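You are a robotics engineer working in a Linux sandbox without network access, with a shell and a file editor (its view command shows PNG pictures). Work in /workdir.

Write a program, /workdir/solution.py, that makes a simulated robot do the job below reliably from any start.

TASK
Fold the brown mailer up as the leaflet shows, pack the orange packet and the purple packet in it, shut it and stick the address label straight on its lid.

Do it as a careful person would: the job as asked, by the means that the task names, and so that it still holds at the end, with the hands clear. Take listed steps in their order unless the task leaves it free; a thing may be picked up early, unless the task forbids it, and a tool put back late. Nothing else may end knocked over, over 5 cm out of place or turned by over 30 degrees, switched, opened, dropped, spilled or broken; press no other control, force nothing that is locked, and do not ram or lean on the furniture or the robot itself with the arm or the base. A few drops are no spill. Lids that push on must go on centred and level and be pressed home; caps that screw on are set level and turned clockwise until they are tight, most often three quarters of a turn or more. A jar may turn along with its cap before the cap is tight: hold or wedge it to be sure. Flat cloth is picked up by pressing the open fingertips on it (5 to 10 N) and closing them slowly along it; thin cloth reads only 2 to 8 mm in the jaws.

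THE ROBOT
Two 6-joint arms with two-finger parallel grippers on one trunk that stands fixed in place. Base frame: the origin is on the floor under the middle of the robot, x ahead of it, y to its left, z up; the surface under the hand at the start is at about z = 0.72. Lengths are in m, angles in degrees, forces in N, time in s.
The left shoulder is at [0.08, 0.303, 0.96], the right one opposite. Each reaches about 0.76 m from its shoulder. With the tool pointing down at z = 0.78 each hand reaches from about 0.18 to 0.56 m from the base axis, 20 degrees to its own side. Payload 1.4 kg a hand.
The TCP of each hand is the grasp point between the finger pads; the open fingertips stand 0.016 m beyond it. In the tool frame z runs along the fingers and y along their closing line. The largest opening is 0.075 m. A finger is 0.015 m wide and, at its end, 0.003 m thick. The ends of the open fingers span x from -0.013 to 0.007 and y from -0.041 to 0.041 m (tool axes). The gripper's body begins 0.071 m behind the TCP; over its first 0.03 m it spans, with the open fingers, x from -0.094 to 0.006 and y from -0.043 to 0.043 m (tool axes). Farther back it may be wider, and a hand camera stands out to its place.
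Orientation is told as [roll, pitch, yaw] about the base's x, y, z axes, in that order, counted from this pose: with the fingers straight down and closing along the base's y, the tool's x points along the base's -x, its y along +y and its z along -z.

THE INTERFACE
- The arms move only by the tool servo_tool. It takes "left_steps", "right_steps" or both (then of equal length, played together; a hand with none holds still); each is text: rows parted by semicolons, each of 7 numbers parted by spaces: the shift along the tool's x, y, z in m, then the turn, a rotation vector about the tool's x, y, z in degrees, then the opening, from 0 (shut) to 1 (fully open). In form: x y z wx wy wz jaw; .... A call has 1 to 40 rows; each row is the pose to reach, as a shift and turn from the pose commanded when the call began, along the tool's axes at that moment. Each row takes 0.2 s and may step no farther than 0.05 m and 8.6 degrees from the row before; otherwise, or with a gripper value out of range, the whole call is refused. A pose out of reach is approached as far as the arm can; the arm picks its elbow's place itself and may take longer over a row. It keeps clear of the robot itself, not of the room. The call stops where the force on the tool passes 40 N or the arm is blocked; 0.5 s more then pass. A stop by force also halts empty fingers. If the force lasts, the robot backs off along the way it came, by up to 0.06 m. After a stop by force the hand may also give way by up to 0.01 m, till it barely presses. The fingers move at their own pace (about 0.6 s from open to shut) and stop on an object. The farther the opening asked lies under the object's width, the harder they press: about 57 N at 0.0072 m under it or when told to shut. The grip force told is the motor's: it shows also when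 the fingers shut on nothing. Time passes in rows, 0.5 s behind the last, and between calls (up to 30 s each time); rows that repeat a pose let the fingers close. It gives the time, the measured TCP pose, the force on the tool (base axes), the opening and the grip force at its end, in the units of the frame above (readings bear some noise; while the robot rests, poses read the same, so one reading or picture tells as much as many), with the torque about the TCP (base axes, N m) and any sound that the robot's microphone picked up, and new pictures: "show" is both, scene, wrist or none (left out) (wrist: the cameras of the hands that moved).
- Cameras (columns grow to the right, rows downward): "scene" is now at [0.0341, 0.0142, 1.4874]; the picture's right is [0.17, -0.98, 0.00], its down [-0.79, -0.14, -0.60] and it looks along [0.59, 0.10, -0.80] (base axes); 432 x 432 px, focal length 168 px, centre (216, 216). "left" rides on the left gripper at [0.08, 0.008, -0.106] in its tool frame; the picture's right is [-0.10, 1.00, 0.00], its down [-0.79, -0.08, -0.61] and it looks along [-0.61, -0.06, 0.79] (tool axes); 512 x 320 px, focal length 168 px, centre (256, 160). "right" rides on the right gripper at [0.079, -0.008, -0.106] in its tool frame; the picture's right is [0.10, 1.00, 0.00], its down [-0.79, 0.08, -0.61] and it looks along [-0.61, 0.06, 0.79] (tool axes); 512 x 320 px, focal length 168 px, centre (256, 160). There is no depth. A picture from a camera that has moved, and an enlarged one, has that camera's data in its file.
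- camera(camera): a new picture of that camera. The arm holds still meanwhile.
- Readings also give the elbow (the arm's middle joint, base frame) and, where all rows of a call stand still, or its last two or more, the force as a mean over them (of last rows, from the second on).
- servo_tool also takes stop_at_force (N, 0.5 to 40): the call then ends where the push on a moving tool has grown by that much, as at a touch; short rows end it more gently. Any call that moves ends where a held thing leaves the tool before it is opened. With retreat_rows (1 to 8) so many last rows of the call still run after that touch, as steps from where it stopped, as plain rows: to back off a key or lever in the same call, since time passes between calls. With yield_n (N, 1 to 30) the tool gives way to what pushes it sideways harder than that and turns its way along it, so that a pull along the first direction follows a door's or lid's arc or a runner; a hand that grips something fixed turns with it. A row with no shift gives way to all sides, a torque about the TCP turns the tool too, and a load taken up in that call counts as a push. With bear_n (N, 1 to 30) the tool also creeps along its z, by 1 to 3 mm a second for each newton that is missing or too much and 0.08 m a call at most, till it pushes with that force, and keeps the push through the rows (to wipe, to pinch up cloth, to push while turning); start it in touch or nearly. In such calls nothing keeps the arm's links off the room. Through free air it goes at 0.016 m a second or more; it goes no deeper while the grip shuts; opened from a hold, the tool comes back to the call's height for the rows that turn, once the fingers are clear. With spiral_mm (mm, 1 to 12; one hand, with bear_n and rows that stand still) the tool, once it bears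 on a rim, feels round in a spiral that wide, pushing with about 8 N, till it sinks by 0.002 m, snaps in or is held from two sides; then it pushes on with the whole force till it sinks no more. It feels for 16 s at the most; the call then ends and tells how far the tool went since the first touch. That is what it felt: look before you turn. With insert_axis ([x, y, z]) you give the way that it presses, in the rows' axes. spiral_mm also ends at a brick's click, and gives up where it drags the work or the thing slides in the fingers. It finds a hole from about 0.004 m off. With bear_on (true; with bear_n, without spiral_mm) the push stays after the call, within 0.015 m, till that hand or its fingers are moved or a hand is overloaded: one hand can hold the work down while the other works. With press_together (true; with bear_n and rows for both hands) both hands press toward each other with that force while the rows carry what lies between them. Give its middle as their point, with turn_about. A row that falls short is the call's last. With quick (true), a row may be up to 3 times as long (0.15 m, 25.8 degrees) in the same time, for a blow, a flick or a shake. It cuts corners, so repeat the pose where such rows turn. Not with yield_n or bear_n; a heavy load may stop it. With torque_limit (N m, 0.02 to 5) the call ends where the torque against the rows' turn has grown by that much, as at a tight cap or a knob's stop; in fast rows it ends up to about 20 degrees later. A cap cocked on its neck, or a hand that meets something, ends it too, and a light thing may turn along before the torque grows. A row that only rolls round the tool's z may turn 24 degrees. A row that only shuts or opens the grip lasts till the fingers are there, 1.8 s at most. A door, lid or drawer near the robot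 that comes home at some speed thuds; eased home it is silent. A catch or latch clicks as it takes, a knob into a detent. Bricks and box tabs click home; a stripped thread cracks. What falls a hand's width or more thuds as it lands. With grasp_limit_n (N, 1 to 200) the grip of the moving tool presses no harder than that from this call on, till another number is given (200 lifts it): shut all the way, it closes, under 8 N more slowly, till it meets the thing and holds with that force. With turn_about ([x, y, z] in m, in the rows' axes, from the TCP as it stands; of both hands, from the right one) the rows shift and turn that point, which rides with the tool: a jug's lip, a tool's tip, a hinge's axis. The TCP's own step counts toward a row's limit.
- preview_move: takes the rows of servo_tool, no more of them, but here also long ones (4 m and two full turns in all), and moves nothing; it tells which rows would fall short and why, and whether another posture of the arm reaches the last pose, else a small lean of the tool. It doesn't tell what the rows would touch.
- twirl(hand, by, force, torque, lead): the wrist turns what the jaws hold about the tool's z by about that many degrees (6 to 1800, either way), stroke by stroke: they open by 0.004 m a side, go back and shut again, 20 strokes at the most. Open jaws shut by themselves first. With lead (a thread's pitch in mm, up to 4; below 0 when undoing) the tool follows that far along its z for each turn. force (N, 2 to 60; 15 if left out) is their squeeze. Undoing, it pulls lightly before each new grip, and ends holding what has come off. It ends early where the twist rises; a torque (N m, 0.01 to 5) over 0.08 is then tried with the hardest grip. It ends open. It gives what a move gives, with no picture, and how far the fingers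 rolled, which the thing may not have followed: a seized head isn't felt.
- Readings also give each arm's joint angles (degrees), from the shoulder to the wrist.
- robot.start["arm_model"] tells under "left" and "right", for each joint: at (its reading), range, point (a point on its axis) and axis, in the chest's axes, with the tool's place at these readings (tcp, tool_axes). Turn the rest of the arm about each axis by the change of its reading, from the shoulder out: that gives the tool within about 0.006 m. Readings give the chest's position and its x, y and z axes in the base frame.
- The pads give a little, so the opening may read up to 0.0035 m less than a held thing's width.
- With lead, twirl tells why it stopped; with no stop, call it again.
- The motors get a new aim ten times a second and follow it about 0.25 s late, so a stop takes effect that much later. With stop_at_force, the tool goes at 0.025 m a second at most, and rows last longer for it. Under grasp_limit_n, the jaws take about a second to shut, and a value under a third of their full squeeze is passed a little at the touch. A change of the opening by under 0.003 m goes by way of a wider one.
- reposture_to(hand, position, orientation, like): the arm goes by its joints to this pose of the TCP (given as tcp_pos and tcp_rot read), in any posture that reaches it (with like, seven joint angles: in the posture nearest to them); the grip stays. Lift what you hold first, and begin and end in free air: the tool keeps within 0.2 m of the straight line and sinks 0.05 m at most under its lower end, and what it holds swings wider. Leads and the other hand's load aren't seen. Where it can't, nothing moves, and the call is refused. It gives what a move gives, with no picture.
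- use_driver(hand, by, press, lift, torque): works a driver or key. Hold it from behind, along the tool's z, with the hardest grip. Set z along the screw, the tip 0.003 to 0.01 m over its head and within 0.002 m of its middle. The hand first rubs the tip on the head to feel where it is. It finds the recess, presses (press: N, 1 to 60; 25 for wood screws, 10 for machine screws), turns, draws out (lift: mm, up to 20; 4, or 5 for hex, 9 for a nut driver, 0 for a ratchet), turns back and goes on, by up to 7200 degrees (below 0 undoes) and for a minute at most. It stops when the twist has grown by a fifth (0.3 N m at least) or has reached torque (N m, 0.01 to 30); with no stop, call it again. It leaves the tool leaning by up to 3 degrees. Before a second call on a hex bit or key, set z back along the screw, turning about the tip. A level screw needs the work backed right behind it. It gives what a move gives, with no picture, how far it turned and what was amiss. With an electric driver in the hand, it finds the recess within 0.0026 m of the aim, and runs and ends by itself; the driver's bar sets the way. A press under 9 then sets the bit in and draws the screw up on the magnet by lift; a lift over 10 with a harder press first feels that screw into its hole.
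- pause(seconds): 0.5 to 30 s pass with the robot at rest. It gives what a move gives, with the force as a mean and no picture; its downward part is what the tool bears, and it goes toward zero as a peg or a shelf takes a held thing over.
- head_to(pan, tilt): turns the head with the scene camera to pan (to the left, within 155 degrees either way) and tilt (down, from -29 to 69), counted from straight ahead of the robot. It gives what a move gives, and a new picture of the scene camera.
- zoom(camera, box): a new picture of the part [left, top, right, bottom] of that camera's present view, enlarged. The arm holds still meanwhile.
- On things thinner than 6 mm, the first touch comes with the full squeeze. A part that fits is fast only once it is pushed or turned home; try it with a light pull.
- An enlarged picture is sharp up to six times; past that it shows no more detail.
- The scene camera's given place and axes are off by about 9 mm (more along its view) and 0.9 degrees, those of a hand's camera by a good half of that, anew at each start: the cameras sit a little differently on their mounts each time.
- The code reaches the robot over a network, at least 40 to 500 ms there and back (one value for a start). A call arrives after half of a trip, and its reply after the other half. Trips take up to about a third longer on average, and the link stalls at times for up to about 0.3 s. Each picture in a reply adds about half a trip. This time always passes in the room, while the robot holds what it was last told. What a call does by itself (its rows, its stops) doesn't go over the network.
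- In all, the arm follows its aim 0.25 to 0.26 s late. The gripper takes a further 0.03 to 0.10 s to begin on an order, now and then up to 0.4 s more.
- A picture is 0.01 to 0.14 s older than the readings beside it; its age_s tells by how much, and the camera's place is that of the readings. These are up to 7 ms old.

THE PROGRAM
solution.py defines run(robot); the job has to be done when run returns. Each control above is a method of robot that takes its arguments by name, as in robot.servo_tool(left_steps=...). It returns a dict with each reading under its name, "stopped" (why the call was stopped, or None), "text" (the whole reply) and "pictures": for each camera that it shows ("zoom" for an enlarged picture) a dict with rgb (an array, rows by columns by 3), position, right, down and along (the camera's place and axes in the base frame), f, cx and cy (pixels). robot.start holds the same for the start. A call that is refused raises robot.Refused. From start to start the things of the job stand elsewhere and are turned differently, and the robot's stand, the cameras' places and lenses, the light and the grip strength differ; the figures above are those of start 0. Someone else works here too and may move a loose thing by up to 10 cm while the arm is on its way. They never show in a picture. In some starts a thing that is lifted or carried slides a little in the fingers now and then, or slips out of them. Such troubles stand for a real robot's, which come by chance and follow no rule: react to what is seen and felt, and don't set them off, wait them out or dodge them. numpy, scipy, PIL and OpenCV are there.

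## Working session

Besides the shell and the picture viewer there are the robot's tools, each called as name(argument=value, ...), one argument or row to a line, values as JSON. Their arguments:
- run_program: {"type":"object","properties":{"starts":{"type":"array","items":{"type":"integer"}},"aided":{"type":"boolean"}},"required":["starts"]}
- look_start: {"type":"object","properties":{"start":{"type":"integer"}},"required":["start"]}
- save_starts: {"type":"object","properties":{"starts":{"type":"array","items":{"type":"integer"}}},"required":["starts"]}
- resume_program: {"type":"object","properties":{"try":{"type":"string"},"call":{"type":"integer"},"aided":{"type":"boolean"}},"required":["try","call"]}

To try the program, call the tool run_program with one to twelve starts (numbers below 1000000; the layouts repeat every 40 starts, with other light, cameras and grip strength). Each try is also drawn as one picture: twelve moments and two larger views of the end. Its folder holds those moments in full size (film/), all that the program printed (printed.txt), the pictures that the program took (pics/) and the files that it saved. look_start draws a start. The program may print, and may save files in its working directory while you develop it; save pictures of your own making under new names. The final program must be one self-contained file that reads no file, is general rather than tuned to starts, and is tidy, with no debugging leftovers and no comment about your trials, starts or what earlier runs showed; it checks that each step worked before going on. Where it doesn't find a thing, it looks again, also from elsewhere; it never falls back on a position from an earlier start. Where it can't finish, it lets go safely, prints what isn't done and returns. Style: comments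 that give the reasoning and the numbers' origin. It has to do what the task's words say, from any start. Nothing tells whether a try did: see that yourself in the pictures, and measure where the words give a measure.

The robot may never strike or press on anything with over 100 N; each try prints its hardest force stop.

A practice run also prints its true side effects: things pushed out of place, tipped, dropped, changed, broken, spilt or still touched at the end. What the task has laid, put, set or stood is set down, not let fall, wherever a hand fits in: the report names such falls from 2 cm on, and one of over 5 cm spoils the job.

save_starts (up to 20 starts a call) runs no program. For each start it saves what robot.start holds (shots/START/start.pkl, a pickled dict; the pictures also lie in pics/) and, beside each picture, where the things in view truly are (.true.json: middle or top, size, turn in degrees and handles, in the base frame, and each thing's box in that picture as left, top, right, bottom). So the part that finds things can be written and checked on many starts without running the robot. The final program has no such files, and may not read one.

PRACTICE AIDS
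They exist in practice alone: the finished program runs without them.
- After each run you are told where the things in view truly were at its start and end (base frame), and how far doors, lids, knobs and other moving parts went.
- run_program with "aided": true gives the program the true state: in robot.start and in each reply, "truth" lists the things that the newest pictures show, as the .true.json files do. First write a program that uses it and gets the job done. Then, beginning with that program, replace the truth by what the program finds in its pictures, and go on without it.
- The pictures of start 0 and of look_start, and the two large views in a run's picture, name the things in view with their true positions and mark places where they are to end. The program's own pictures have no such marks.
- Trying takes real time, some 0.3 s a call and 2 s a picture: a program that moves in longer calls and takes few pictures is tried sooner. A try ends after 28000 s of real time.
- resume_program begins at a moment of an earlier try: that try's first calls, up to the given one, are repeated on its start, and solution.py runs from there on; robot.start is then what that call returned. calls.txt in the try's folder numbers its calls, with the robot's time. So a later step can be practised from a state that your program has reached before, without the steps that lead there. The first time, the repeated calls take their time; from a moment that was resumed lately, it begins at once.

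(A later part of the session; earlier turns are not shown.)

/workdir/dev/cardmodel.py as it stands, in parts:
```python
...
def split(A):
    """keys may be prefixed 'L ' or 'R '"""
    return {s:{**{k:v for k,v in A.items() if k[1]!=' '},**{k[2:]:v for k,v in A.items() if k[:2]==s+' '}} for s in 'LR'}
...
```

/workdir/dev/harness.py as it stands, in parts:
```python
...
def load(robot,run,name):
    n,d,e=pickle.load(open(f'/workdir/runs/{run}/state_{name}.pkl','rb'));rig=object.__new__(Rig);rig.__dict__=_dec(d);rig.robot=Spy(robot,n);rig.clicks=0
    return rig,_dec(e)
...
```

View /tmp/m.png

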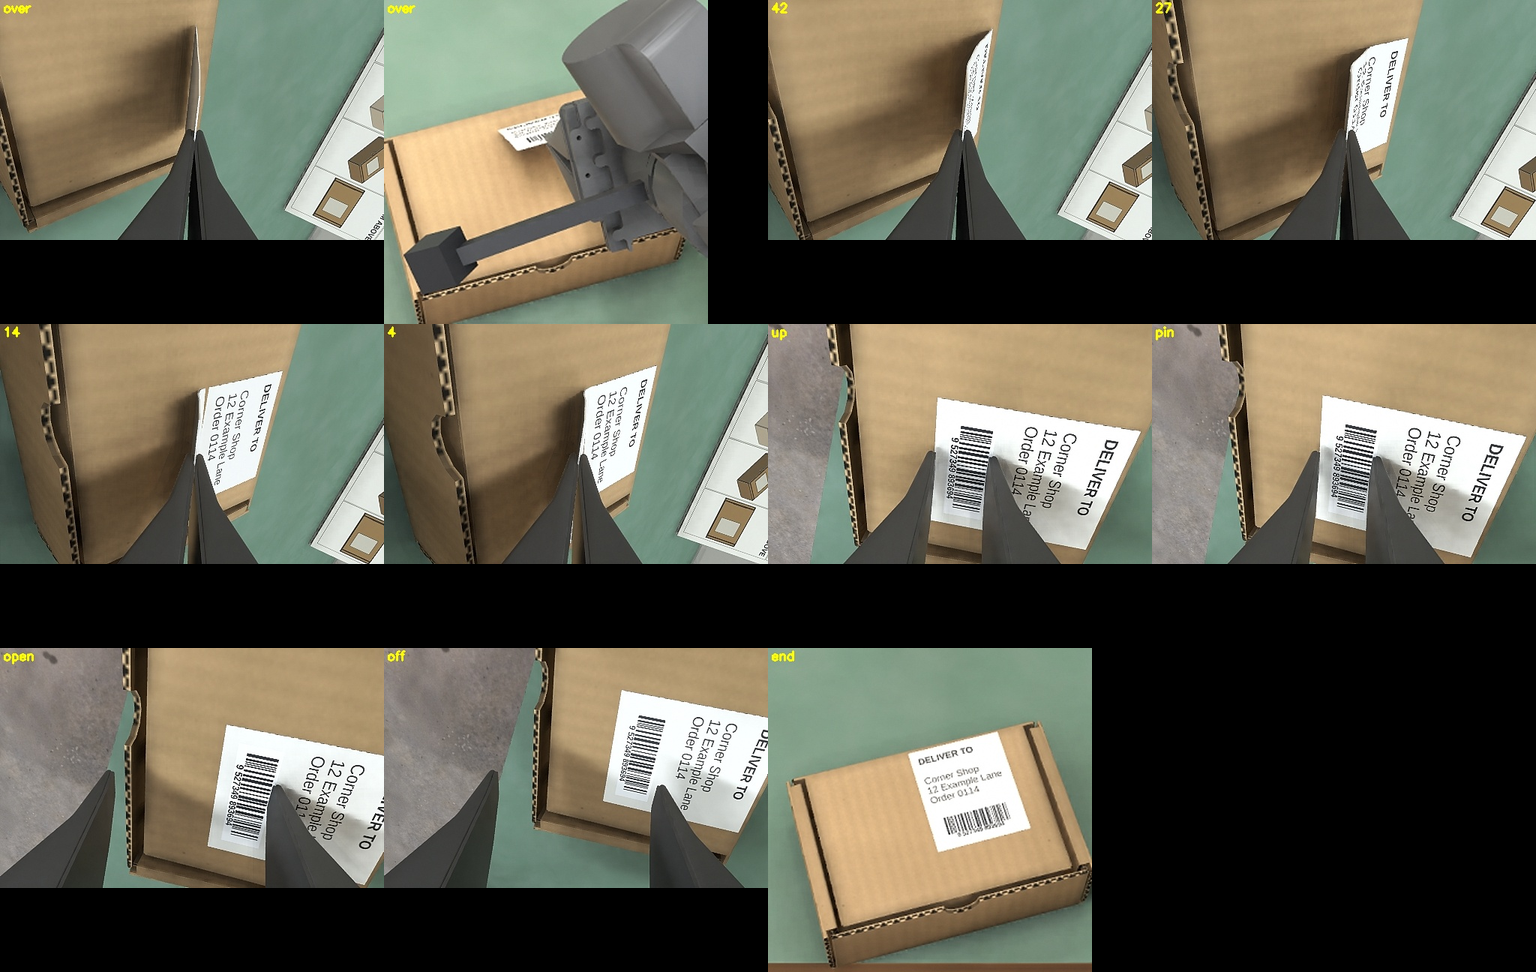

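View /workdir/runs/095_start1/film.png

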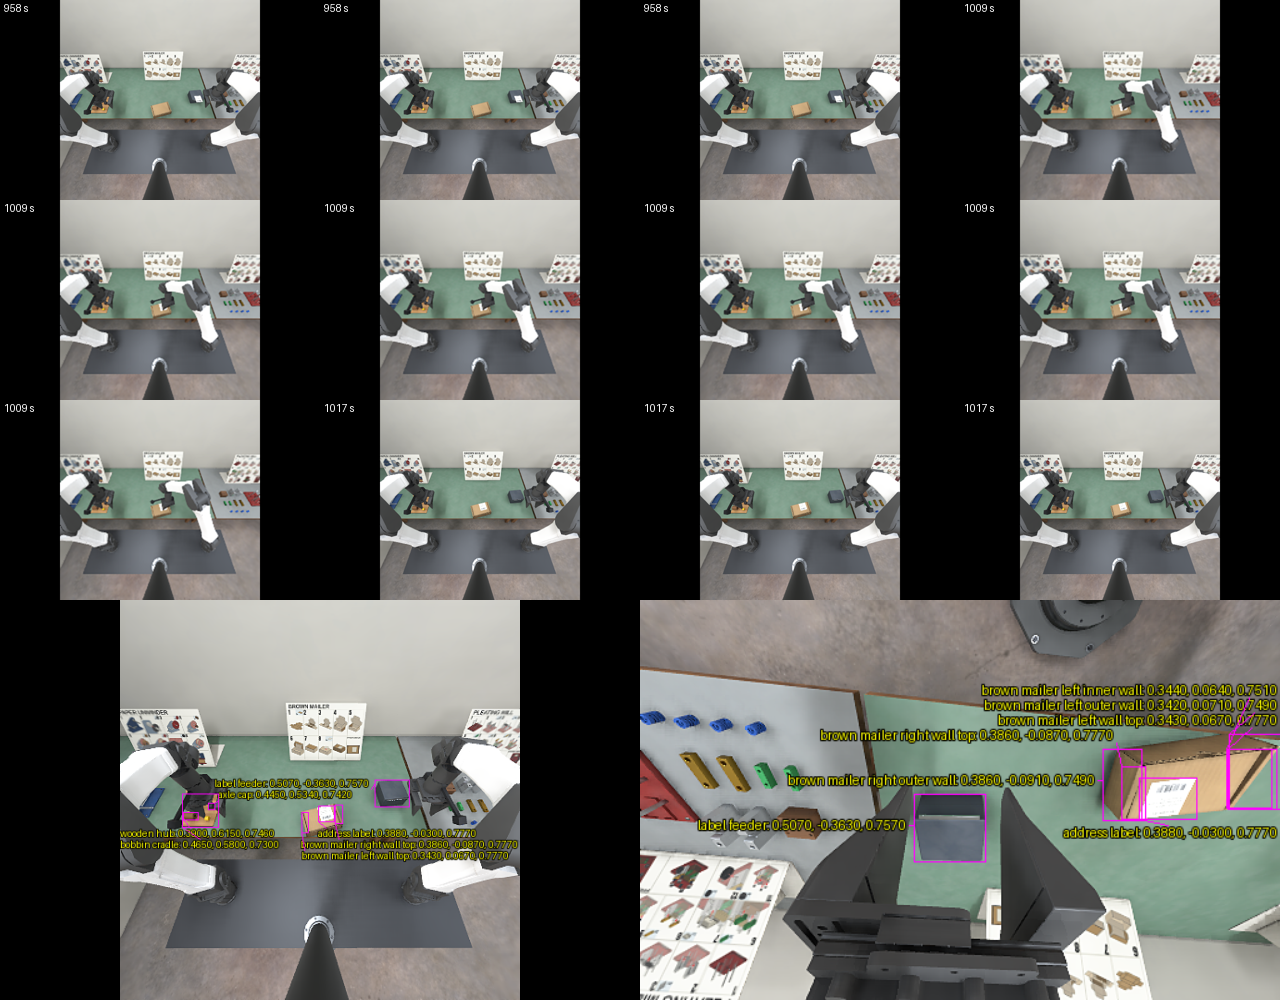

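```bash
cd /workdir; ls runs/001_start*/ runs/001_start*/pics runs/002_start*/pics | head -60
```

```text
ls: cannot access 'runs/001_start*/pics': No such file or directory
ls: cannot access 'runs/002_start*/pics': No such file or directory
```

```bash
cd /workdir
cat src/30_vision.py src/40_blank.py src/60_calibrate.py dev/drag_test.py; ls runs/*/s*.pkl | wc -l; python3 - <<'EOF'
import glob,pickle,collections
c=collections.Counter()
for f in sorted(glob.glob('/workdir/runs/*/s[0-9]*.pkl')):
    d=pickle.load(open(f,'rb'))
    if d[1]=='scene': c[f.split('/')[-2][:3]]+=1
print(sum(c.values()),dict(c))
EOF
```

```text
# ---------------------------------------------------------------- pictures

class Picture:
    """A picture with its pinhole camera; `pose` may be replaced by a calibrated one."""

    def __init__(self, data):
        self.rgb = np.asarray(data["rgb"], np.float32)
        axes = np.column_stack([data["right"], data["down"], data["along"]])
        self.pose = Pose(np.array(data["position"]) / MM, Rotation.from_matrix(axes).as_matrix())
        self.f = data["f"]
        self.centre = np.array([data["cx"], data["cy"]]) - 0.5
        self.smooth = gaussian_filter(self.rgb, (0.7, 0.7, 0))
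        red, green, _ = np.moveaxis(self.smooth, -1, 0)
        # Card is redder and the mat greener than grey, however bright the light is.
        self.redness = (red - green) / (red + green + 10)

    def project(self, points, pose=None):
        seen = (pose or self.pose).inverse() @ points
        return seen[..., :2] / np.maximum(seen[..., 2:], 1) * self.f + self.centre

    def rays(self, pixels):
        flat = (np.asarray(pixels, float) - self.centre) / self.f
        return np.concatenate([flat, np.ones_like(flat[..., :1])], -1) @ self.pose.R.T

    def on_level(self, pixels, z):
        rays = self.rays(pixels)
        return self.pose.p + rays * (z - self.pose.p[2]) / rays[..., 2:]

    def holds(self, pixels, margin=3):
        size = np.array(self.rgb.shape[1::-1])
        return ((pixels >= margin) & (pixels < size - 1 - margin)).all(-1)

    def from_above(self, image, frame, xs, ys, z=0):
        """`image` resampled on a grid in a plane of `frame`; rows follow ys, columns xs."""
        gx, gy = np.meshgrid(xs, ys)
        pixels = self.project(frame @ np.stack([gx, gy, np.full(gx.shape, z)], -1))
        return cv2.remap(image, pixels.astype(np.float32), None, cv2.INTER_LINEAR)


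def sample(image, pixels):
    if image.ndim == 3:
        return np.stack([sample(image[..., c], pixels) for c in range(image.shape[2])], -1)
    return map_coordinates(image, [pixels[..., 1], pixels[..., 0]], order=1, mode="nearest")


def points_along(lines, spacing, inset=0.0):
    """Points on polylines, kept `inset` from each corner, and the lines' directions there."""
    points, directions = [], []
    for line in lines:
        for a, b in zip(np.array(line, float), np.array(line[1:], float)):
            length = np.linalg.norm(b - a)
            if length > 2 * inset:
                for s in np.linspace(inset, length - inset, max(2, int(length / spacing))):
                    points.append(a + (b - a) * s / length)
                    directions.append((b - a) / length)
    return np.array(points), np.array(directions)


def edge_in_picture(picture, points, directions, pose=None):
    """Pixels of points on edges, and the unit normals of those edges in the picture."""
    pixels = picture.project(points, pose)
    along = unit(picture.project(points + 0.1 * directions, pose) - pixels + 1e-12)
    return pixels, np.stack([-along[..., 1], along[..., 0]], -1)


# Outline of one open finger as its hand's camera sees it, in the fingertips' frame.
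FINGER_OUTLINE = np.array([(3.2, 50.2, -33.3), (4.2, 46.1, -25.9), (4.8, 40.9, 1.2), (6, 37.5, -1),
                           (-6, 38.1, 1.5), (-32.5, 39.4, -23)])


def camera_shift_from_fingers(pictures, mount):
    """How far a hand's camera sits from its given mount, by where it sees the open fingers."""
    points, directions = points_along([FINGER_OUTLINE, FINGER_OUTLINE * (1, -1, 1)], 1.0, 0.3)
    _, normals = edge_in_picture(pictures[0], points, directions, mount)
    best = np.zeros(3)
    for step, count in ((1.5, 12), (0.5, 4), (0.15, 4)):
        ticks = np.arange(-count, count + 1) * step
        shifts = best + np.stack(np.meshgrid(ticks, ticks, ticks[::2]), -1).reshape(-1, 3) @ mount.R.T
        pixels = pictures[0].project(points - shifts[:, None], mount).astype(np.float32)
        across = (normals * max(step, 1)).astype(np.float32)
        score = 0
        for picture in pictures:
            one, other = (cv2.remap(picture.smooth, pixels + s * across, None, cv2.INTER_LINEAR)
                          for s in (1, -1))
            score = score + np.sqrt(np.linalg.norm(one - other, axis=-1)).mean(1)
        best = shifts[score.argmax()]
    return best


# --------------------------------------------------------------- the blank
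# The mailer's frame: origin on the table under the middle of its floor, x toward the
# right wall, y toward the lid. Sizes are measured on pictures of the flat blank.

CARD = 3.0
SLOT = [(74.3, 16.5), (74.3, 38.5), (78.7, 38.5), (78.7, 16.5), (74.3, 16.5)]
# Cut edges of the right half, with the card to their left. The narrow slits are left out.
HALF_OUTLINE = [
    [(10, -107), (80, -107)], [(80, -105.2), (102, -103.7), (127.8, -90), (127.8, -59)],
    [(128, -54), (138.2, -54)], [(138.2, -50), (197.7, -47), (197.7, -38)],
    [(197.7, -17), (197.7, 17)], [(197.7, 38), (197.7, 47), (138.2, 50)], [(138.2, 54), (128, 54)],
    [(127.8, 59), (127.8, 90), (102, 103.7), (80, 105.2)], [(117.5, 153), (117.5, 186), (72, 202.5)],
    [(67, 211), (67, 235)], [(45, 257.7), (0, 257.7)],
    SLOT, [(x, -y) for x, y in SLOT[::-1]]]
BLANK_EDGES = ([[(x, y, CARD / 2) for x, y in line] for line in HALF_OUTLINE]
               + [[(-x, y, CARD / 2) for x, y in line[::-1]] for line in HALF_OUTLINE])
HALF_SHAPE = [(80, -107), (102, -104), (128, -90), (128, -54), (138, -54), (198, -47), (198, 47),
              (138, 54), (128, 54), (128, 90), (102, 104), (76, 108), (98, 124), (117.5, 153),
              (117.5, 186), (72, 203), (67, 240), (50, 258)]
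BLANK_SHAPE = np.array(HALF_SHAPE + [(-x, y) for x, y in HALF_SHAPE[::-1]])


def on_table(x, y, yaw):
    return Pose((x, y, TABLE_Z), rz(yaw))


def search_blank(picture):
    """Rough pose of the flat blank: its shape, turned in steps, matched to the view from above."""
    cell = 4
    xs, ys = np.arange(-200, 1100, cell), np.arange(-750, 750, cell)
    redness = picture.from_above(picture.redness, on_table(0, 0, 0), xs, ys)
    middle = redness[np.ix_(abs(ys) < 350, (xs > 250) & (xs < 650))]
    mat, card = np.percentile(middle, [20, 90])
    cardlike = np.clip((redness - (mat + card) / 2) / (card - mat) * 4, -1, 1).astype(np.float32)
    best = (-np.inf,)
    for yaw in range(0, 360, 4):
        shape = np.zeros((151, 151), np.uint8)
        cv2.fillPoly(shape, [np.rint(BLANK_SHAPE @ rz(yaw)[:2, :2].T / cell + 75).astype(np.int32)], 1)
        template = (2.0 * shape - cv2.dilate(shape, np.ones((11, 11)))).astype(np.float32)
        _, score, _, (column, row) = cv2.minMaxLoc(cv2.matchTemplate(cardlike, template, cv2.TM_CCORR))
        best = max(best, (score / abs(template).sum(), xs[column + 75], ys[row + 75], yaw))
    return on_table(*best[1:]), best[0]


def find_cut_edges(picture, points, directions, pose, reach):
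    """Where, within `reach` pixels of each expected edge point, card gives way to the mat."""
    pixels, normals = edge_in_picture(picture, points, directions, pose)
    offsets = np.arange(-reach - 2, reach + 2.01, 0.25)
    probes = pixels[:, None] + normals[:, None] * offsets[:, None]
    red, redness = sample(picture.smooth[..., 0], probes), sample(picture.redness, probes)
    inside = picture.holds(pixels)
    if inside.sum() < 20:
        return pixels, normals, np.zeros(len(pixels), bool)
    mat, card = np.percentile(redness[inside], [10, 85])
    step = ((red[:, 5:-11] - red[:, 11:-5]) * (redness[:, :-16] > 0.3 * mat + 0.7 * card)
            * (np.minimum(redness[:, 16:], redness[:, 12:-4]) < 0.4 * mat + 0.6 * card))
    found = pixels + normals * offsets[8:-8][step.argmax(1)][:, None]
    return found, normals, inside & (step.max(1) > 8)


def camera_from_edges(picture, pose, edges=BLANK_EDGES, reaches=(25, 15, 8, 4, 3)):
    """The camera's pose in the mailer's frame, refined from `pose`, and how many points fit."""
    points, directions = points_along(edges, 2.5, 2)
    fitting = 0
    for reach in reaches:
        found, normals, good = find_cut_edges(picture, points, directions, pose, reach)
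        if good.sum() < 20:
            return pose, 0

        def moved(v):
            return Pose(pose.p + v[:3], turn(v[3:]) @ pose.R)

        def misses(v):
            return ((picture.project(points[good], moved(v)) - found[good]) * normals[good]).sum(1)

        fit = least_squares(misses, np.zeros(6), loss="cauchy", f_scale=reach / 6)
        pose, fitting = moved(fit.x), int((abs(fit.fun) < 1).sum())
    return pose, fitting


# ------------------------------------------------------------- calibration

def calibration_views(hand, blank):
    """Poses over the blank that differ enough in roll and lean to tell the joints' errors apart."""
    toward = blank @ (0, 50, 0) - arm_base(hand)
    ahead = atan2(toward[1], toward[0])
    reach = min(np.hypot(*toward[:2]) - 20, 410)
    spot = arm_base(hand) * (1, 1, 0) + (reach * cos(ahead), reach * sin(ahead), TABLE_Z + 110)
    return [hand_at(spot, ahead + SIDE[hand] * roll, lean, ahead + SIDE[hand] * side)
            for roll, lean, side in ((50, 0, 0), (0, 25, 180), (-55, 0, 0), (-10, 25, -110), (20, 25, 110))]


def calibrate(rig, blank):
    """Find the joints' and hand cameras' errors, with the flat blank as the target."""
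    views, shifts = [], {}
    for hand, arm in rig.arms.items():
        pictures, guess = [], blank
        for pose in calibration_views(hand, blank):
            rig.move(40, rest=1, **{hand: (pose, FULL_OPENING)})
            picture = rig.hand_picture(hand)
            pictures.append(picture)
            seen, fitting = camera_from_edges(picture, guess.inverse() @ picture.pose)
            if fitting > 150:
                guess = picture.pose @ seen.inverse()
                views.append((hand, inverse(hand, rig.read(hand)), seen))
        shifts[hand] = camera_shift_from_fingers(pictures, arm.mount)
        rig.park(hand)

    def unpack(v):
        arms = {hand: (part[:6], Pose(rig.arms[hand].mount.p + part[6:9], turn(part[9:]) @ rig.arms[hand].mount.R))
                for hand, part in zip(HANDS, v[3:].reshape(2, 12))}
        return on_table(*(v[:3] + (*blank.p[:2], blank.yaw))), arms

    def misses(v):
        target, arms = unpack(v)
        out = []
        for hand, q, seen in views:
            miss = (target @ seen).inverse() @ forward(hand, q + arms[hand][0]) @ arms[hand][1]
            out += [miss.p, turn_vector(miss.R) / 0.25]
        for hand, part in zip(HANDS, v[3:].reshape(2, 12)):
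            # The fingers fix where the tips lie in the camera's frame, best across its view.
            tips = arms[hand][1].inverse().p - rig.arms[hand].mount.shifted(shifts[hand]).inverse().p
            out += [part[:6] / 1.5, part[9:] / 0.4, tips / (0.3, 0.3, 1.0)]
        return np.concatenate(out)

    fit = least_squares(misses, np.zeros(27), loss="soft_l1", f_scale=2)
    blank, arms = unpack(fit.x)
    for hand, arm in rig.arms.items():
        arm.offsets, arm.mount = arms[hand]
    log("calib", len(views), np.sqrt(np.mean(fit.fun ** 2)), fit.x, shifts)
    return blank


def main(robot):
    rig,e=load(robot,'006_start1','cal');bench=Bench(rig,e['B']);dbg(bench,'')
    def reaching(hand,p):
        d=p-arm_base(hand);a=atan2(d[1],d[0])
        return hand_at(p,a+0,np.interp(np.hypot(*d[:2]),(380,560),(0,40)),a+180)
    def drag(goal,spots,f):
        start=bench.box
        def at(h,s,z): return reaching(h,start.toward(goal,s)@(*spots[h],z))
        rig.move(**{h:[(at(h,0,z),0) for z in (40,10)] for h in spots})
        rig.move(5,**{h:[at(h,0,0),pushing(h,at(h,0,-2),(0,0,-f))] for h in spots})
        p0={h:rig.tip(h).p for h in spots}
        rig.move(10,rest=1,**{h:[pushing(h,at(h,s,-2),(f+3)*.7*unit(at(h,s+.01,0).p-at(h,s,0).p)-f*Z) for s in np.linspace(0,1,6)] for h in spots})
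        dbg(bench,'dragged',*spots);p1={h:rig.tip(h).p for h in spots}
        rig.move(10,**{h:[rig.tip(h),rig.tip(h).shifted(30*Z)] for h in spots})
        relocate(bench)
        if DRY: bench.box=goal
        d=goal.inverse()@bench.box
        log('miss',d.p,d.yaw,'slip',[bench.box.inverse()@p1[h]-start.inverse()@p0[h] for h in spots])
    two={'left':(-150,0),'right':(150,0)}
    drag(on_table(390,-20,-125),two,1)
    drag(on_table(400,-20,-90),two,4)
    drag(on_table(360,40,-90),{'left':(-40,0)},1)
    drag(on_table(400,-20,-90),{'right':(150,0)},1)
    drag(on_table(360,0,-90),two,1)
    rig.park('right','left');dbg(bench,'')
    save(rig,'placed',B=bench.box)
426
89 {'006': 1, '016': 3, '017': 3, '020': 6, '036': 4, '037': 1, '038': 8, '039': 4, '040': 4, '041': 4, '042': 3, '043': 1, '044': 3, '046': 8, '047': 6, '048': 4, '049': 1, '050': 1, '053': 1, '054': 1, '058': 1, '059': 1, '066': 3, '081': 1, '082': 2, '083': 2, '084': 4, '086': 1, '087': 1, '088': 1, '089': 1, '090': 1, '091': 1, '092': 2}
```

```bash
cd /workdir; wc -l src/* dev/*.py; cat src/10_geometry.py src/20_kinematics.py
```

```text
   96 src/10_geometry.py
   70 src/20_kinematics.py
   89 src/30_vision.py
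   80 src/40_blank.py
   18 src/45_panels.py
  163 src/50_rig.py
   53 src/60_calibrate.py
   74 src/70_bench.py
  138 src/72_walls.py
   29 src/74_ears.py
   77 src/76_sides.py
   20 src/78_flaps.py
   58 src/80_packets.py
   75 src/85_lid.py
   58 src/88_label.py
   27 dev/base0.py
   21 dev/cardmodel.py
   68 dev/design.py
   26 dev/drag_test.py
   30 dev/dry.py
    8 dev/e1.py
    8 dev/e2.py
   15 dev/e3.py
   55 dev/fit0.py
   27 dev/handmodel.py
   99 dev/harness.py
    3 dev/lib.py
 1485 total
import re

import cv2
import numpy as np
from scipy.ndimage import gaussian_filter, map_coordinates
from scipy.optimize import least_squares
from scipy.spatial.transform import Rotation

MM = 0.001
TABLE_Z = 720.0                     # from the task's text
HANDS = ("left", "right")
X, Y, Z = np.eye(3)


class Failed(Exception):
    """A step could not be done, even after looking and trying again."""


# ---------------------------------------------------------------- geometry

def sin(degrees):
    return np.sin(np.radians(degrees))


def cos(degrees):
    return np.cos(np.radians(degrees))


def atan2(y, x):
    return np.degrees(np.arctan2(y, x))


def wrap(degrees, period=360):
    return (degrees + period / 2) % period - period / 2


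def unit(v):
    v = np.asarray(v, float)
    return v / np.linalg.norm(v, axis=-1, keepdims=True)


def blend(at, table):
    """Linear interpolation between the rows of a table {where: row}."""
    return np.array([np.interp(at, list(table), column) for column in zip(*table.values())])


def rx(a):
    c, s = cos(a), sin(a)
    return np.array([[1, 0, 0], [0, c, -s], [0, s, c]])


def ry(a):
    c, s = cos(a), sin(a)
    return np.array([[c, 0, s], [0, 1, 0], [-s, 0, c]])


def rz(a):
    c, s = cos(a), sin(a)
    return np.array([[c, -s, 0], [s, c, 0], [0, 0, 1]])


def turn(vector):
    """Rotation matrix of a rotation vector in degrees."""
    return cv2.Rodrigues(np.radians(np.asarray(vector, float)))[0]


def turn_vector(matrix):
    return Rotation.from_matrix(matrix).as_rotvec(degrees=True)


class Pose:
    """A frame: its origin p, in mm like all lengths here, and its axes as the columns of R."""

    def __init__(self, p=(0, 0, 0), R=np.eye(3)):
        self.p, self.R = np.array(p, float), np.array(R, float)

    def __matmul__(self, other):
        if isinstance(other, Pose):
            return Pose(self.p + self.R @ other.p, self.R @ other.R)
        return np.asarray(other, float) @ self.R.T + self.p

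    def inverse(self):
        return Pose(-self.R.T @ self.p, self.R.T)

    def shifted(self, by):
        return Pose(self.p + by, self.R)

    def toward(self, other, share):
        return Pose(self.p + share * (other.p - self.p),
                    self.R @ turn(share * turn_vector(self.R.T @ other.R)))

    @property
    def yaw(self):
        return atan2(self.R[1, 0], self.R[0, 0])


# -------------------------------------------------------------- kinematics
# Link lengths are those of robot.start["arm_model"]. Hand poses are those of the
# fingertips, 16 mm beyond the TCP, since all folding is done with the tips.

TCP_TO_TIP = Pose((0, 0, 16))
WRIST_TO_TIP = np.array([44.0, 0, 182.3])
TOOL_AT_ZERO = np.array([[0, 0, 1], [0, 1, 0], [-1, 0, 0.0]])
FINGERS_DOWN = np.diag([-1.0, 1, -1])
UPPER_ARM, FOREARM, FOREARM_RISE = 264.0, np.hypot(245, 60), atan2(60, 245)
JOINT_LOW = np.array([-140, -88, -72, -88, -88, -118])
JOINT_HIGH = np.array([140, 118, 85, 88, 88, 118])
SIDE = {"left": 1, "right": -1}


def arm_base(hand):
    return np.array([60.0, 300 * SIDE[hand], 960])


def forward(hand, q):
    """Tip pose for six joint angles (counted alike for both arms)."""
    pitch = q[1] + q[2] + q[3]
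    wrist = (20 * X + ry(q[1]) @ (0, 0, UPPER_ARM) + ry(q[1] + q[2]) @ (245, 0, 60)
             + ry(pitch) @ (74, 0, 0))
    R = rz(q[0]) @ ry(pitch) @ rz(q[4]) @ rx(q[5]) @ TOOL_AT_ZERO
    return Pose(arm_base(hand) + rz(q[0]) @ wrist + R @ WRIST_TO_TIP, R)


def inverse(hand, tip):
    """Joint angles, elbow up, for a tip pose. Beyond reach the elbow comes out past its limit."""
    wrist = tip.p - tip.R @ WRIST_TO_TIP - arm_base(hand)
    pan = atan2(wrist[1], wrist[0])
    M = rz(-pan) @ tip.R @ TOOL_AT_ZERO.T
    pitch = 90 + wrap(atan2(-M[2, 0], M[0, 0]) - 90)
    sway = np.degrees(np.arcsin(np.clip(M[1, 0], -1, 1)))
    roll = atan2(-M[1, 2], M[1, 1])
    out, _, up = rz(-pan) @ wrist - 20 * X - ry(pitch) @ (74, 0, 0)
    bend = np.degrees(np.arccos(np.clip(
        (out ** 2 + up ** 2 - UPPER_ARM ** 2 - FOREARM ** 2) / (2 * UPPER_ARM * FOREARM), -1, 1)))
    shoulder = atan2(out, up) - atan2(FOREARM * sin(bend), UPPER_ARM + FOREARM * cos(bend))
    elbow = bend - 90 + FOREARM_RISE
    return np.array([pan, shoulder, elbow, pitch - shoulder - elbow, sway, roll])


def joint_room(hand, tip):
    """Degrees that the joint nearest its limit has left; negative when out of reach."""
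    q = inverse(hand, tip)
    return min((q - JOINT_LOW).min(), (JOINT_HIGH - q).min())


JOINT_STIFFNESS = np.array([220, 220, 220, 15, 15, 10.0])      # N m per radian, measured by pushing


def levers(hand, q):
    """How far the tips move for each joint's turn, in mm per radian."""
    here = forward(hand, q).p
    return np.array([forward(hand, q + nudge).p - here for nudge in 0.01 * np.eye(6)]) / np.radians(0.01)


def give(hand, tip):
    """The matrix that takes a force on the tips to the way they yield, in mm per N."""
    arms = levers(hand, inverse(hand, tip))
    return arms.T / JOINT_STIFFNESS @ arms * MM


def pushing(hand, tip, force):
    """The pose to command so that the soft joints leave the tips at `tip`, pushing with `force` N."""
    q = inverse(hand, tip)
    return forward(hand, q + np.degrees(levers(hand, q) @ force * MM / JOINT_STIFFNESS))
```

```bash
cd /workdir; cat src/30_vision.py src/40_blank.py src/45_panels.py
```

```text
# ---------------------------------------------------------------- pictures

class Picture:
    """A picture with its pinhole camera; `pose` may be replaced by a calibrated one."""

    def __init__(self, data):
        self.rgb = np.asarray(data["rgb"], np.float32)
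        axes = np.column_stack([data["right"], data["down"], data["along"]])
        self.pose = Pose(np.array(data["position"]) / MM, Rotation.from_matrix(axes).as_matrix())
        self.f = data["f"]
        self.centre = np.array([data["cx"], data["cy"]]) - 0.5
        self.smooth = gaussian_filter(self.rgb, (0.7, 0.7, 0))
        red, green, _ = np.moveaxis(self.smooth, -1, 0)
        # Card is redder and the mat greener than grey, however bright the light is.
        self.redness = (red - green) / (red + green + 10)

    def project(self, points, pose=None):
        seen = (pose or self.pose).inverse() @ points
        return seen[..., :2] / np.maximum(seen[..., 2:], 1) * self.f + self.centre

    def rays(self, pixels):
        flat = (np.asarray(pixels, float) - self.centre) / self.f
        return np.concatenate([flat, np.ones_like(flat[..., :1])], -1) @ self.pose.R.T

    def on_level(self, pixels, z):
        rays = self.rays(pixels)
        return self.pose.p + rays * (z - self.pose.p[2]) / rays[..., 2:]

    def holds(self, pixels, margin=3):
        size = np.array(self.rgb.shape[1::-1])
        return ((pixels >= margin) & (pixels < size - 1 - margin)).all(-1)

    def from_above(self, image, frame, xs, ys, z=0):
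        """`image` resampled on a grid in a plane of `frame`; rows follow ys, columns xs."""
        gx, gy = np.meshgrid(xs, ys)
        pixels = self.project(frame @ np.stack([gx, gy, np.full(gx.shape, z)], -1))
        return cv2.remap(image, pixels.astype(np.float32), None, cv2.INTER_LINEAR)


def sample(image, pixels):
    if image.ndim == 3:
        return np.stack([sample(image[..., c], pixels) for c in range(image.shape[2])], -1)
    return map_coordinates(image, [pixels[..., 1], pixels[..., 0]], order=1, mode="nearest")


def points_along(lines, spacing, inset=0.0):
    """Points on polylines, kept `inset` from each corner, and the lines' directions there."""
    points, directions = [], []
    for line in lines:
        for a, b in zip(np.array(line, float), np.array(line[1:], float)):
            length = np.linalg.norm(b - a)
            if length > 2 * inset:
                for s in np.linspace(inset, length - inset, max(2, int(length / spacing))):
                    points.append(a + (b - a) * s / length)
                    directions.append((b - a) / length)
    return np.array(points), np.array(directions)


def edge_in_picture(picture, points, directions, pose=None):
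    """Pixels of points on edges, and the unit normals of those edges in the picture."""
    pixels = picture.project(points, pose)
    along = unit(picture.project(points + 0.1 * directions, pose) - pixels + 1e-12)
    return pixels, np.stack([-along[..., 1], along[..., 0]], -1)


# Outline of one open finger as its hand's camera sees it, in the fingertips' frame.
FINGER_OUTLINE = np.array([(3.2, 50.2, -33.3), (4.2, 46.1, -25.9), (4.8, 40.9, 1.2), (6, 37.5, -1),
                           (-6, 38.1, 1.5), (-32.5, 39.4, -23)])


def camera_shift_from_fingers(pictures, mount):
    """How far a hand's camera sits from its given mount, by where it sees the open fingers."""
    points, directions = points_along([FINGER_OUTLINE, FINGER_OUTLINE * (1, -1, 1)], 1.0, 0.3)
    _, normals = edge_in_picture(pictures[0], points, directions, mount)
    best = np.zeros(3)
    for step, count in ((1.5, 12), (0.5, 4), (0.15, 4)):
        ticks = np.arange(-count, count + 1) * step
        shifts = best + np.stack(np.meshgrid(ticks, ticks, ticks[::2]), -1).reshape(-1, 3) @ mount.R.T
        pixels = pictures[0].project(points - shifts[:, None], mount).astype(np.float32)
        across = (normals * max(step, 1)).astype(np.float32)
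        score = 0
        for picture in pictures:
            one, other = (cv2.remap(picture.smooth, pixels + s * across, None, cv2.INTER_LINEAR)
                          for s in (1, -1))
            score = score + np.sqrt(np.linalg.norm(one - other, axis=-1)).mean(1)
        best = shifts[score.argmax()]
    return best


# --------------------------------------------------------------- the blank
# The mailer's frame: origin on the table under the middle of its floor, x toward the
# right wall, y toward the lid. Sizes are measured on pictures of the flat blank.

CARD = 3.0
SLOT = [(74.3, 16.5), (74.3, 38.5), (78.7, 38.5), (78.7, 16.5), (74.3, 16.5)]
# Cut edges of the right half, with the card to their left. The narrow slits are left out.
HALF_OUTLINE = [
    [(10, -107), (80, -107)], [(80, -105.2), (102, -103.7), (127.8, -90), (127.8, -59)],
    [(128, -54), (138.2, -54)], [(138.2, -50), (197.7, -47), (197.7, -38)],
    [(197.7, -17), (197.7, 17)], [(197.7, 38), (197.7, 47), (138.2, 50)], [(138.2, 54), (128, 54)],
    [(127.8, 59), (127.8, 90), (102, 103.7), (80, 105.2)], [(117.5, 153), (117.5, 186), (72, 202.5)],
    [(67, 211), (67, 235)], [(45, 257.7), (0, 257.7)],
    SLOT, [(x, -y) for x, y in SLOT[::-1]]]
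BLANK_EDGES = ([[(x, y, CARD / 2) for x, y in line] for line in HALF_OUTLINE]
               + [[(-x, y, CARD / 2) for x, y in line[::-1]] for line in HALF_OUTLINE])
HALF_SHAPE = [(80, -107), (102, -104), (128, -90), (128, -54), (138, -54), (198, -47), (198, 47),
              (138, 54), (128, 54), (128, 90), (102, 104), (76, 108), (98, 124), (117.5, 153),
              (117.5, 186), (72, 203), (67, 240), (50, 258)]
BLANK_SHAPE = np.array(HALF_SHAPE + [(-x, y) for x, y in HALF_SHAPE[::-1]])


def on_table(x, y, yaw):
    return Pose((x, y, TABLE_Z), rz(yaw))


def search_blank(picture):
    """Rough pose of the flat blank: its shape, turned in steps, matched to the view from above."""
    cell = 4
    xs, ys = np.arange(-200, 1100, cell), np.arange(-750, 750, cell)
    redness = picture.from_above(picture.redness, on_table(0, 0, 0), xs, ys)
    middle = redness[np.ix_(abs(ys) < 350, (xs > 250) & (xs < 650))]
    mat, card = np.percentile(middle, [20, 90])
    cardlike = np.clip((redness - (mat + card) / 2) / (card - mat) * 4, -1, 1).astype(np.float32)
    best = (-np.inf,)
    for yaw in range(0, 360, 4):
        shape = np.zeros((151, 151), np.uint8)
        cv2.fillPoly(shape, [np.rint(BLANK_SHAPE @ rz(yaw)[:2, :2].T / cell + 75).astype(np.int32)], 1)
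        template = (2.0 * shape - cv2.dilate(shape, np.ones((11, 11)))).astype(np.float32)
        _, score, _, (column, row) = cv2.minMaxLoc(cv2.matchTemplate(cardlike, template, cv2.TM_CCORR))
        best = max(best, (score / abs(template).sum(), xs[column + 75], ys[row + 75], yaw))
    return on_table(*best[1:]), best[0]


def find_cut_edges(picture, points, directions, pose, reach):
    """Where, within `reach` pixels of each expected edge point, card gives way to the mat."""
    pixels, normals = edge_in_picture(picture, points, directions, pose)
    offsets = np.arange(-reach - 2, reach + 2.01, 0.25)
    probes = pixels[:, None] + normals[:, None] * offsets[:, None]
    red, redness = sample(picture.smooth[..., 0], probes), sample(picture.redness, probes)
    inside = picture.holds(pixels)
    if inside.sum() < 20:
        return pixels, normals, np.zeros(len(pixels), bool)
    mat, card = np.percentile(redness[inside], [10, 85])
    step = ((red[:, 5:-11] - red[:, 11:-5]) * (redness[:, :-16] > 0.3 * mat + 0.7 * card)
            * (np.minimum(redness[:, 16:], redness[:, 12:-4]) < 0.4 * mat + 0.6 * card))
    found = pixels + normals * offsets[8:-8][step.argmax(1)][:, None]
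    return found, normals, inside & (step.max(1) > 8)


def camera_from_edges(picture, pose, edges=BLANK_EDGES, reaches=(25, 15, 8, 4, 3)):
    """The camera's pose in the mailer's frame, refined from `pose`, and how many points fit."""
    points, directions = points_along(edges, 2.5, 2)
    fitting = 0
    for reach in reaches:
        found, normals, good = find_cut_edges(picture, points, directions, pose, reach)
        if good.sum() < 20:
            return pose, 0

        def moved(v):
            return Pose(pose.p + v[:3], turn(v[3:]) @ pose.R)

        def misses(v):
            return ((picture.project(points[good], moved(v)) - found[good]) * normals[good]).sum(1)

        fit = least_squares(misses, np.zeros(6), loss="cauchy", f_scale=reach / 6)
        pose, fitting = moved(fit.x), int((abs(fit.fun) < 1).sum())
    return pose, fitting


# Every panel of the right half or the middle: its parent, a point of its crease on the flat
# blank, and the direction (degrees from x) in which it lies from that crease.
CREASES = {"front": ("floor", (0, -52.5), -90), "back": ("floor", (0, 52.5), 90),
           "lid": ("back", (0, 107.2), 90), "tuck": ("lid", (0, 209.2), 90),
           "front ear": ("front", (80, 0), 0), "back ear": ("back", (80, 0), 0), "wing": ("lid", (72, 0), 0),
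           "outer": ("floor", (83.2, 0), 0), "top": ("outer", (138.2, 0), 0), "inner": ("top", (145.1, 0), 0)}


def folded(panel, angles):
    """Takes points of a panel from the flat blank to where the creases' `angles` put them."""
    if panel == "floor":
        return Pose()
    parent, point, direction = CREASES[panel]
    hinge = np.array([*point, CARD / 2])
    R = turn(angles.get(panel, 0) * np.array([sin(direction), -cos(direction), 0]))
    return folded(parent, angles) @ Pose(hinge - R @ hinge, R)
```

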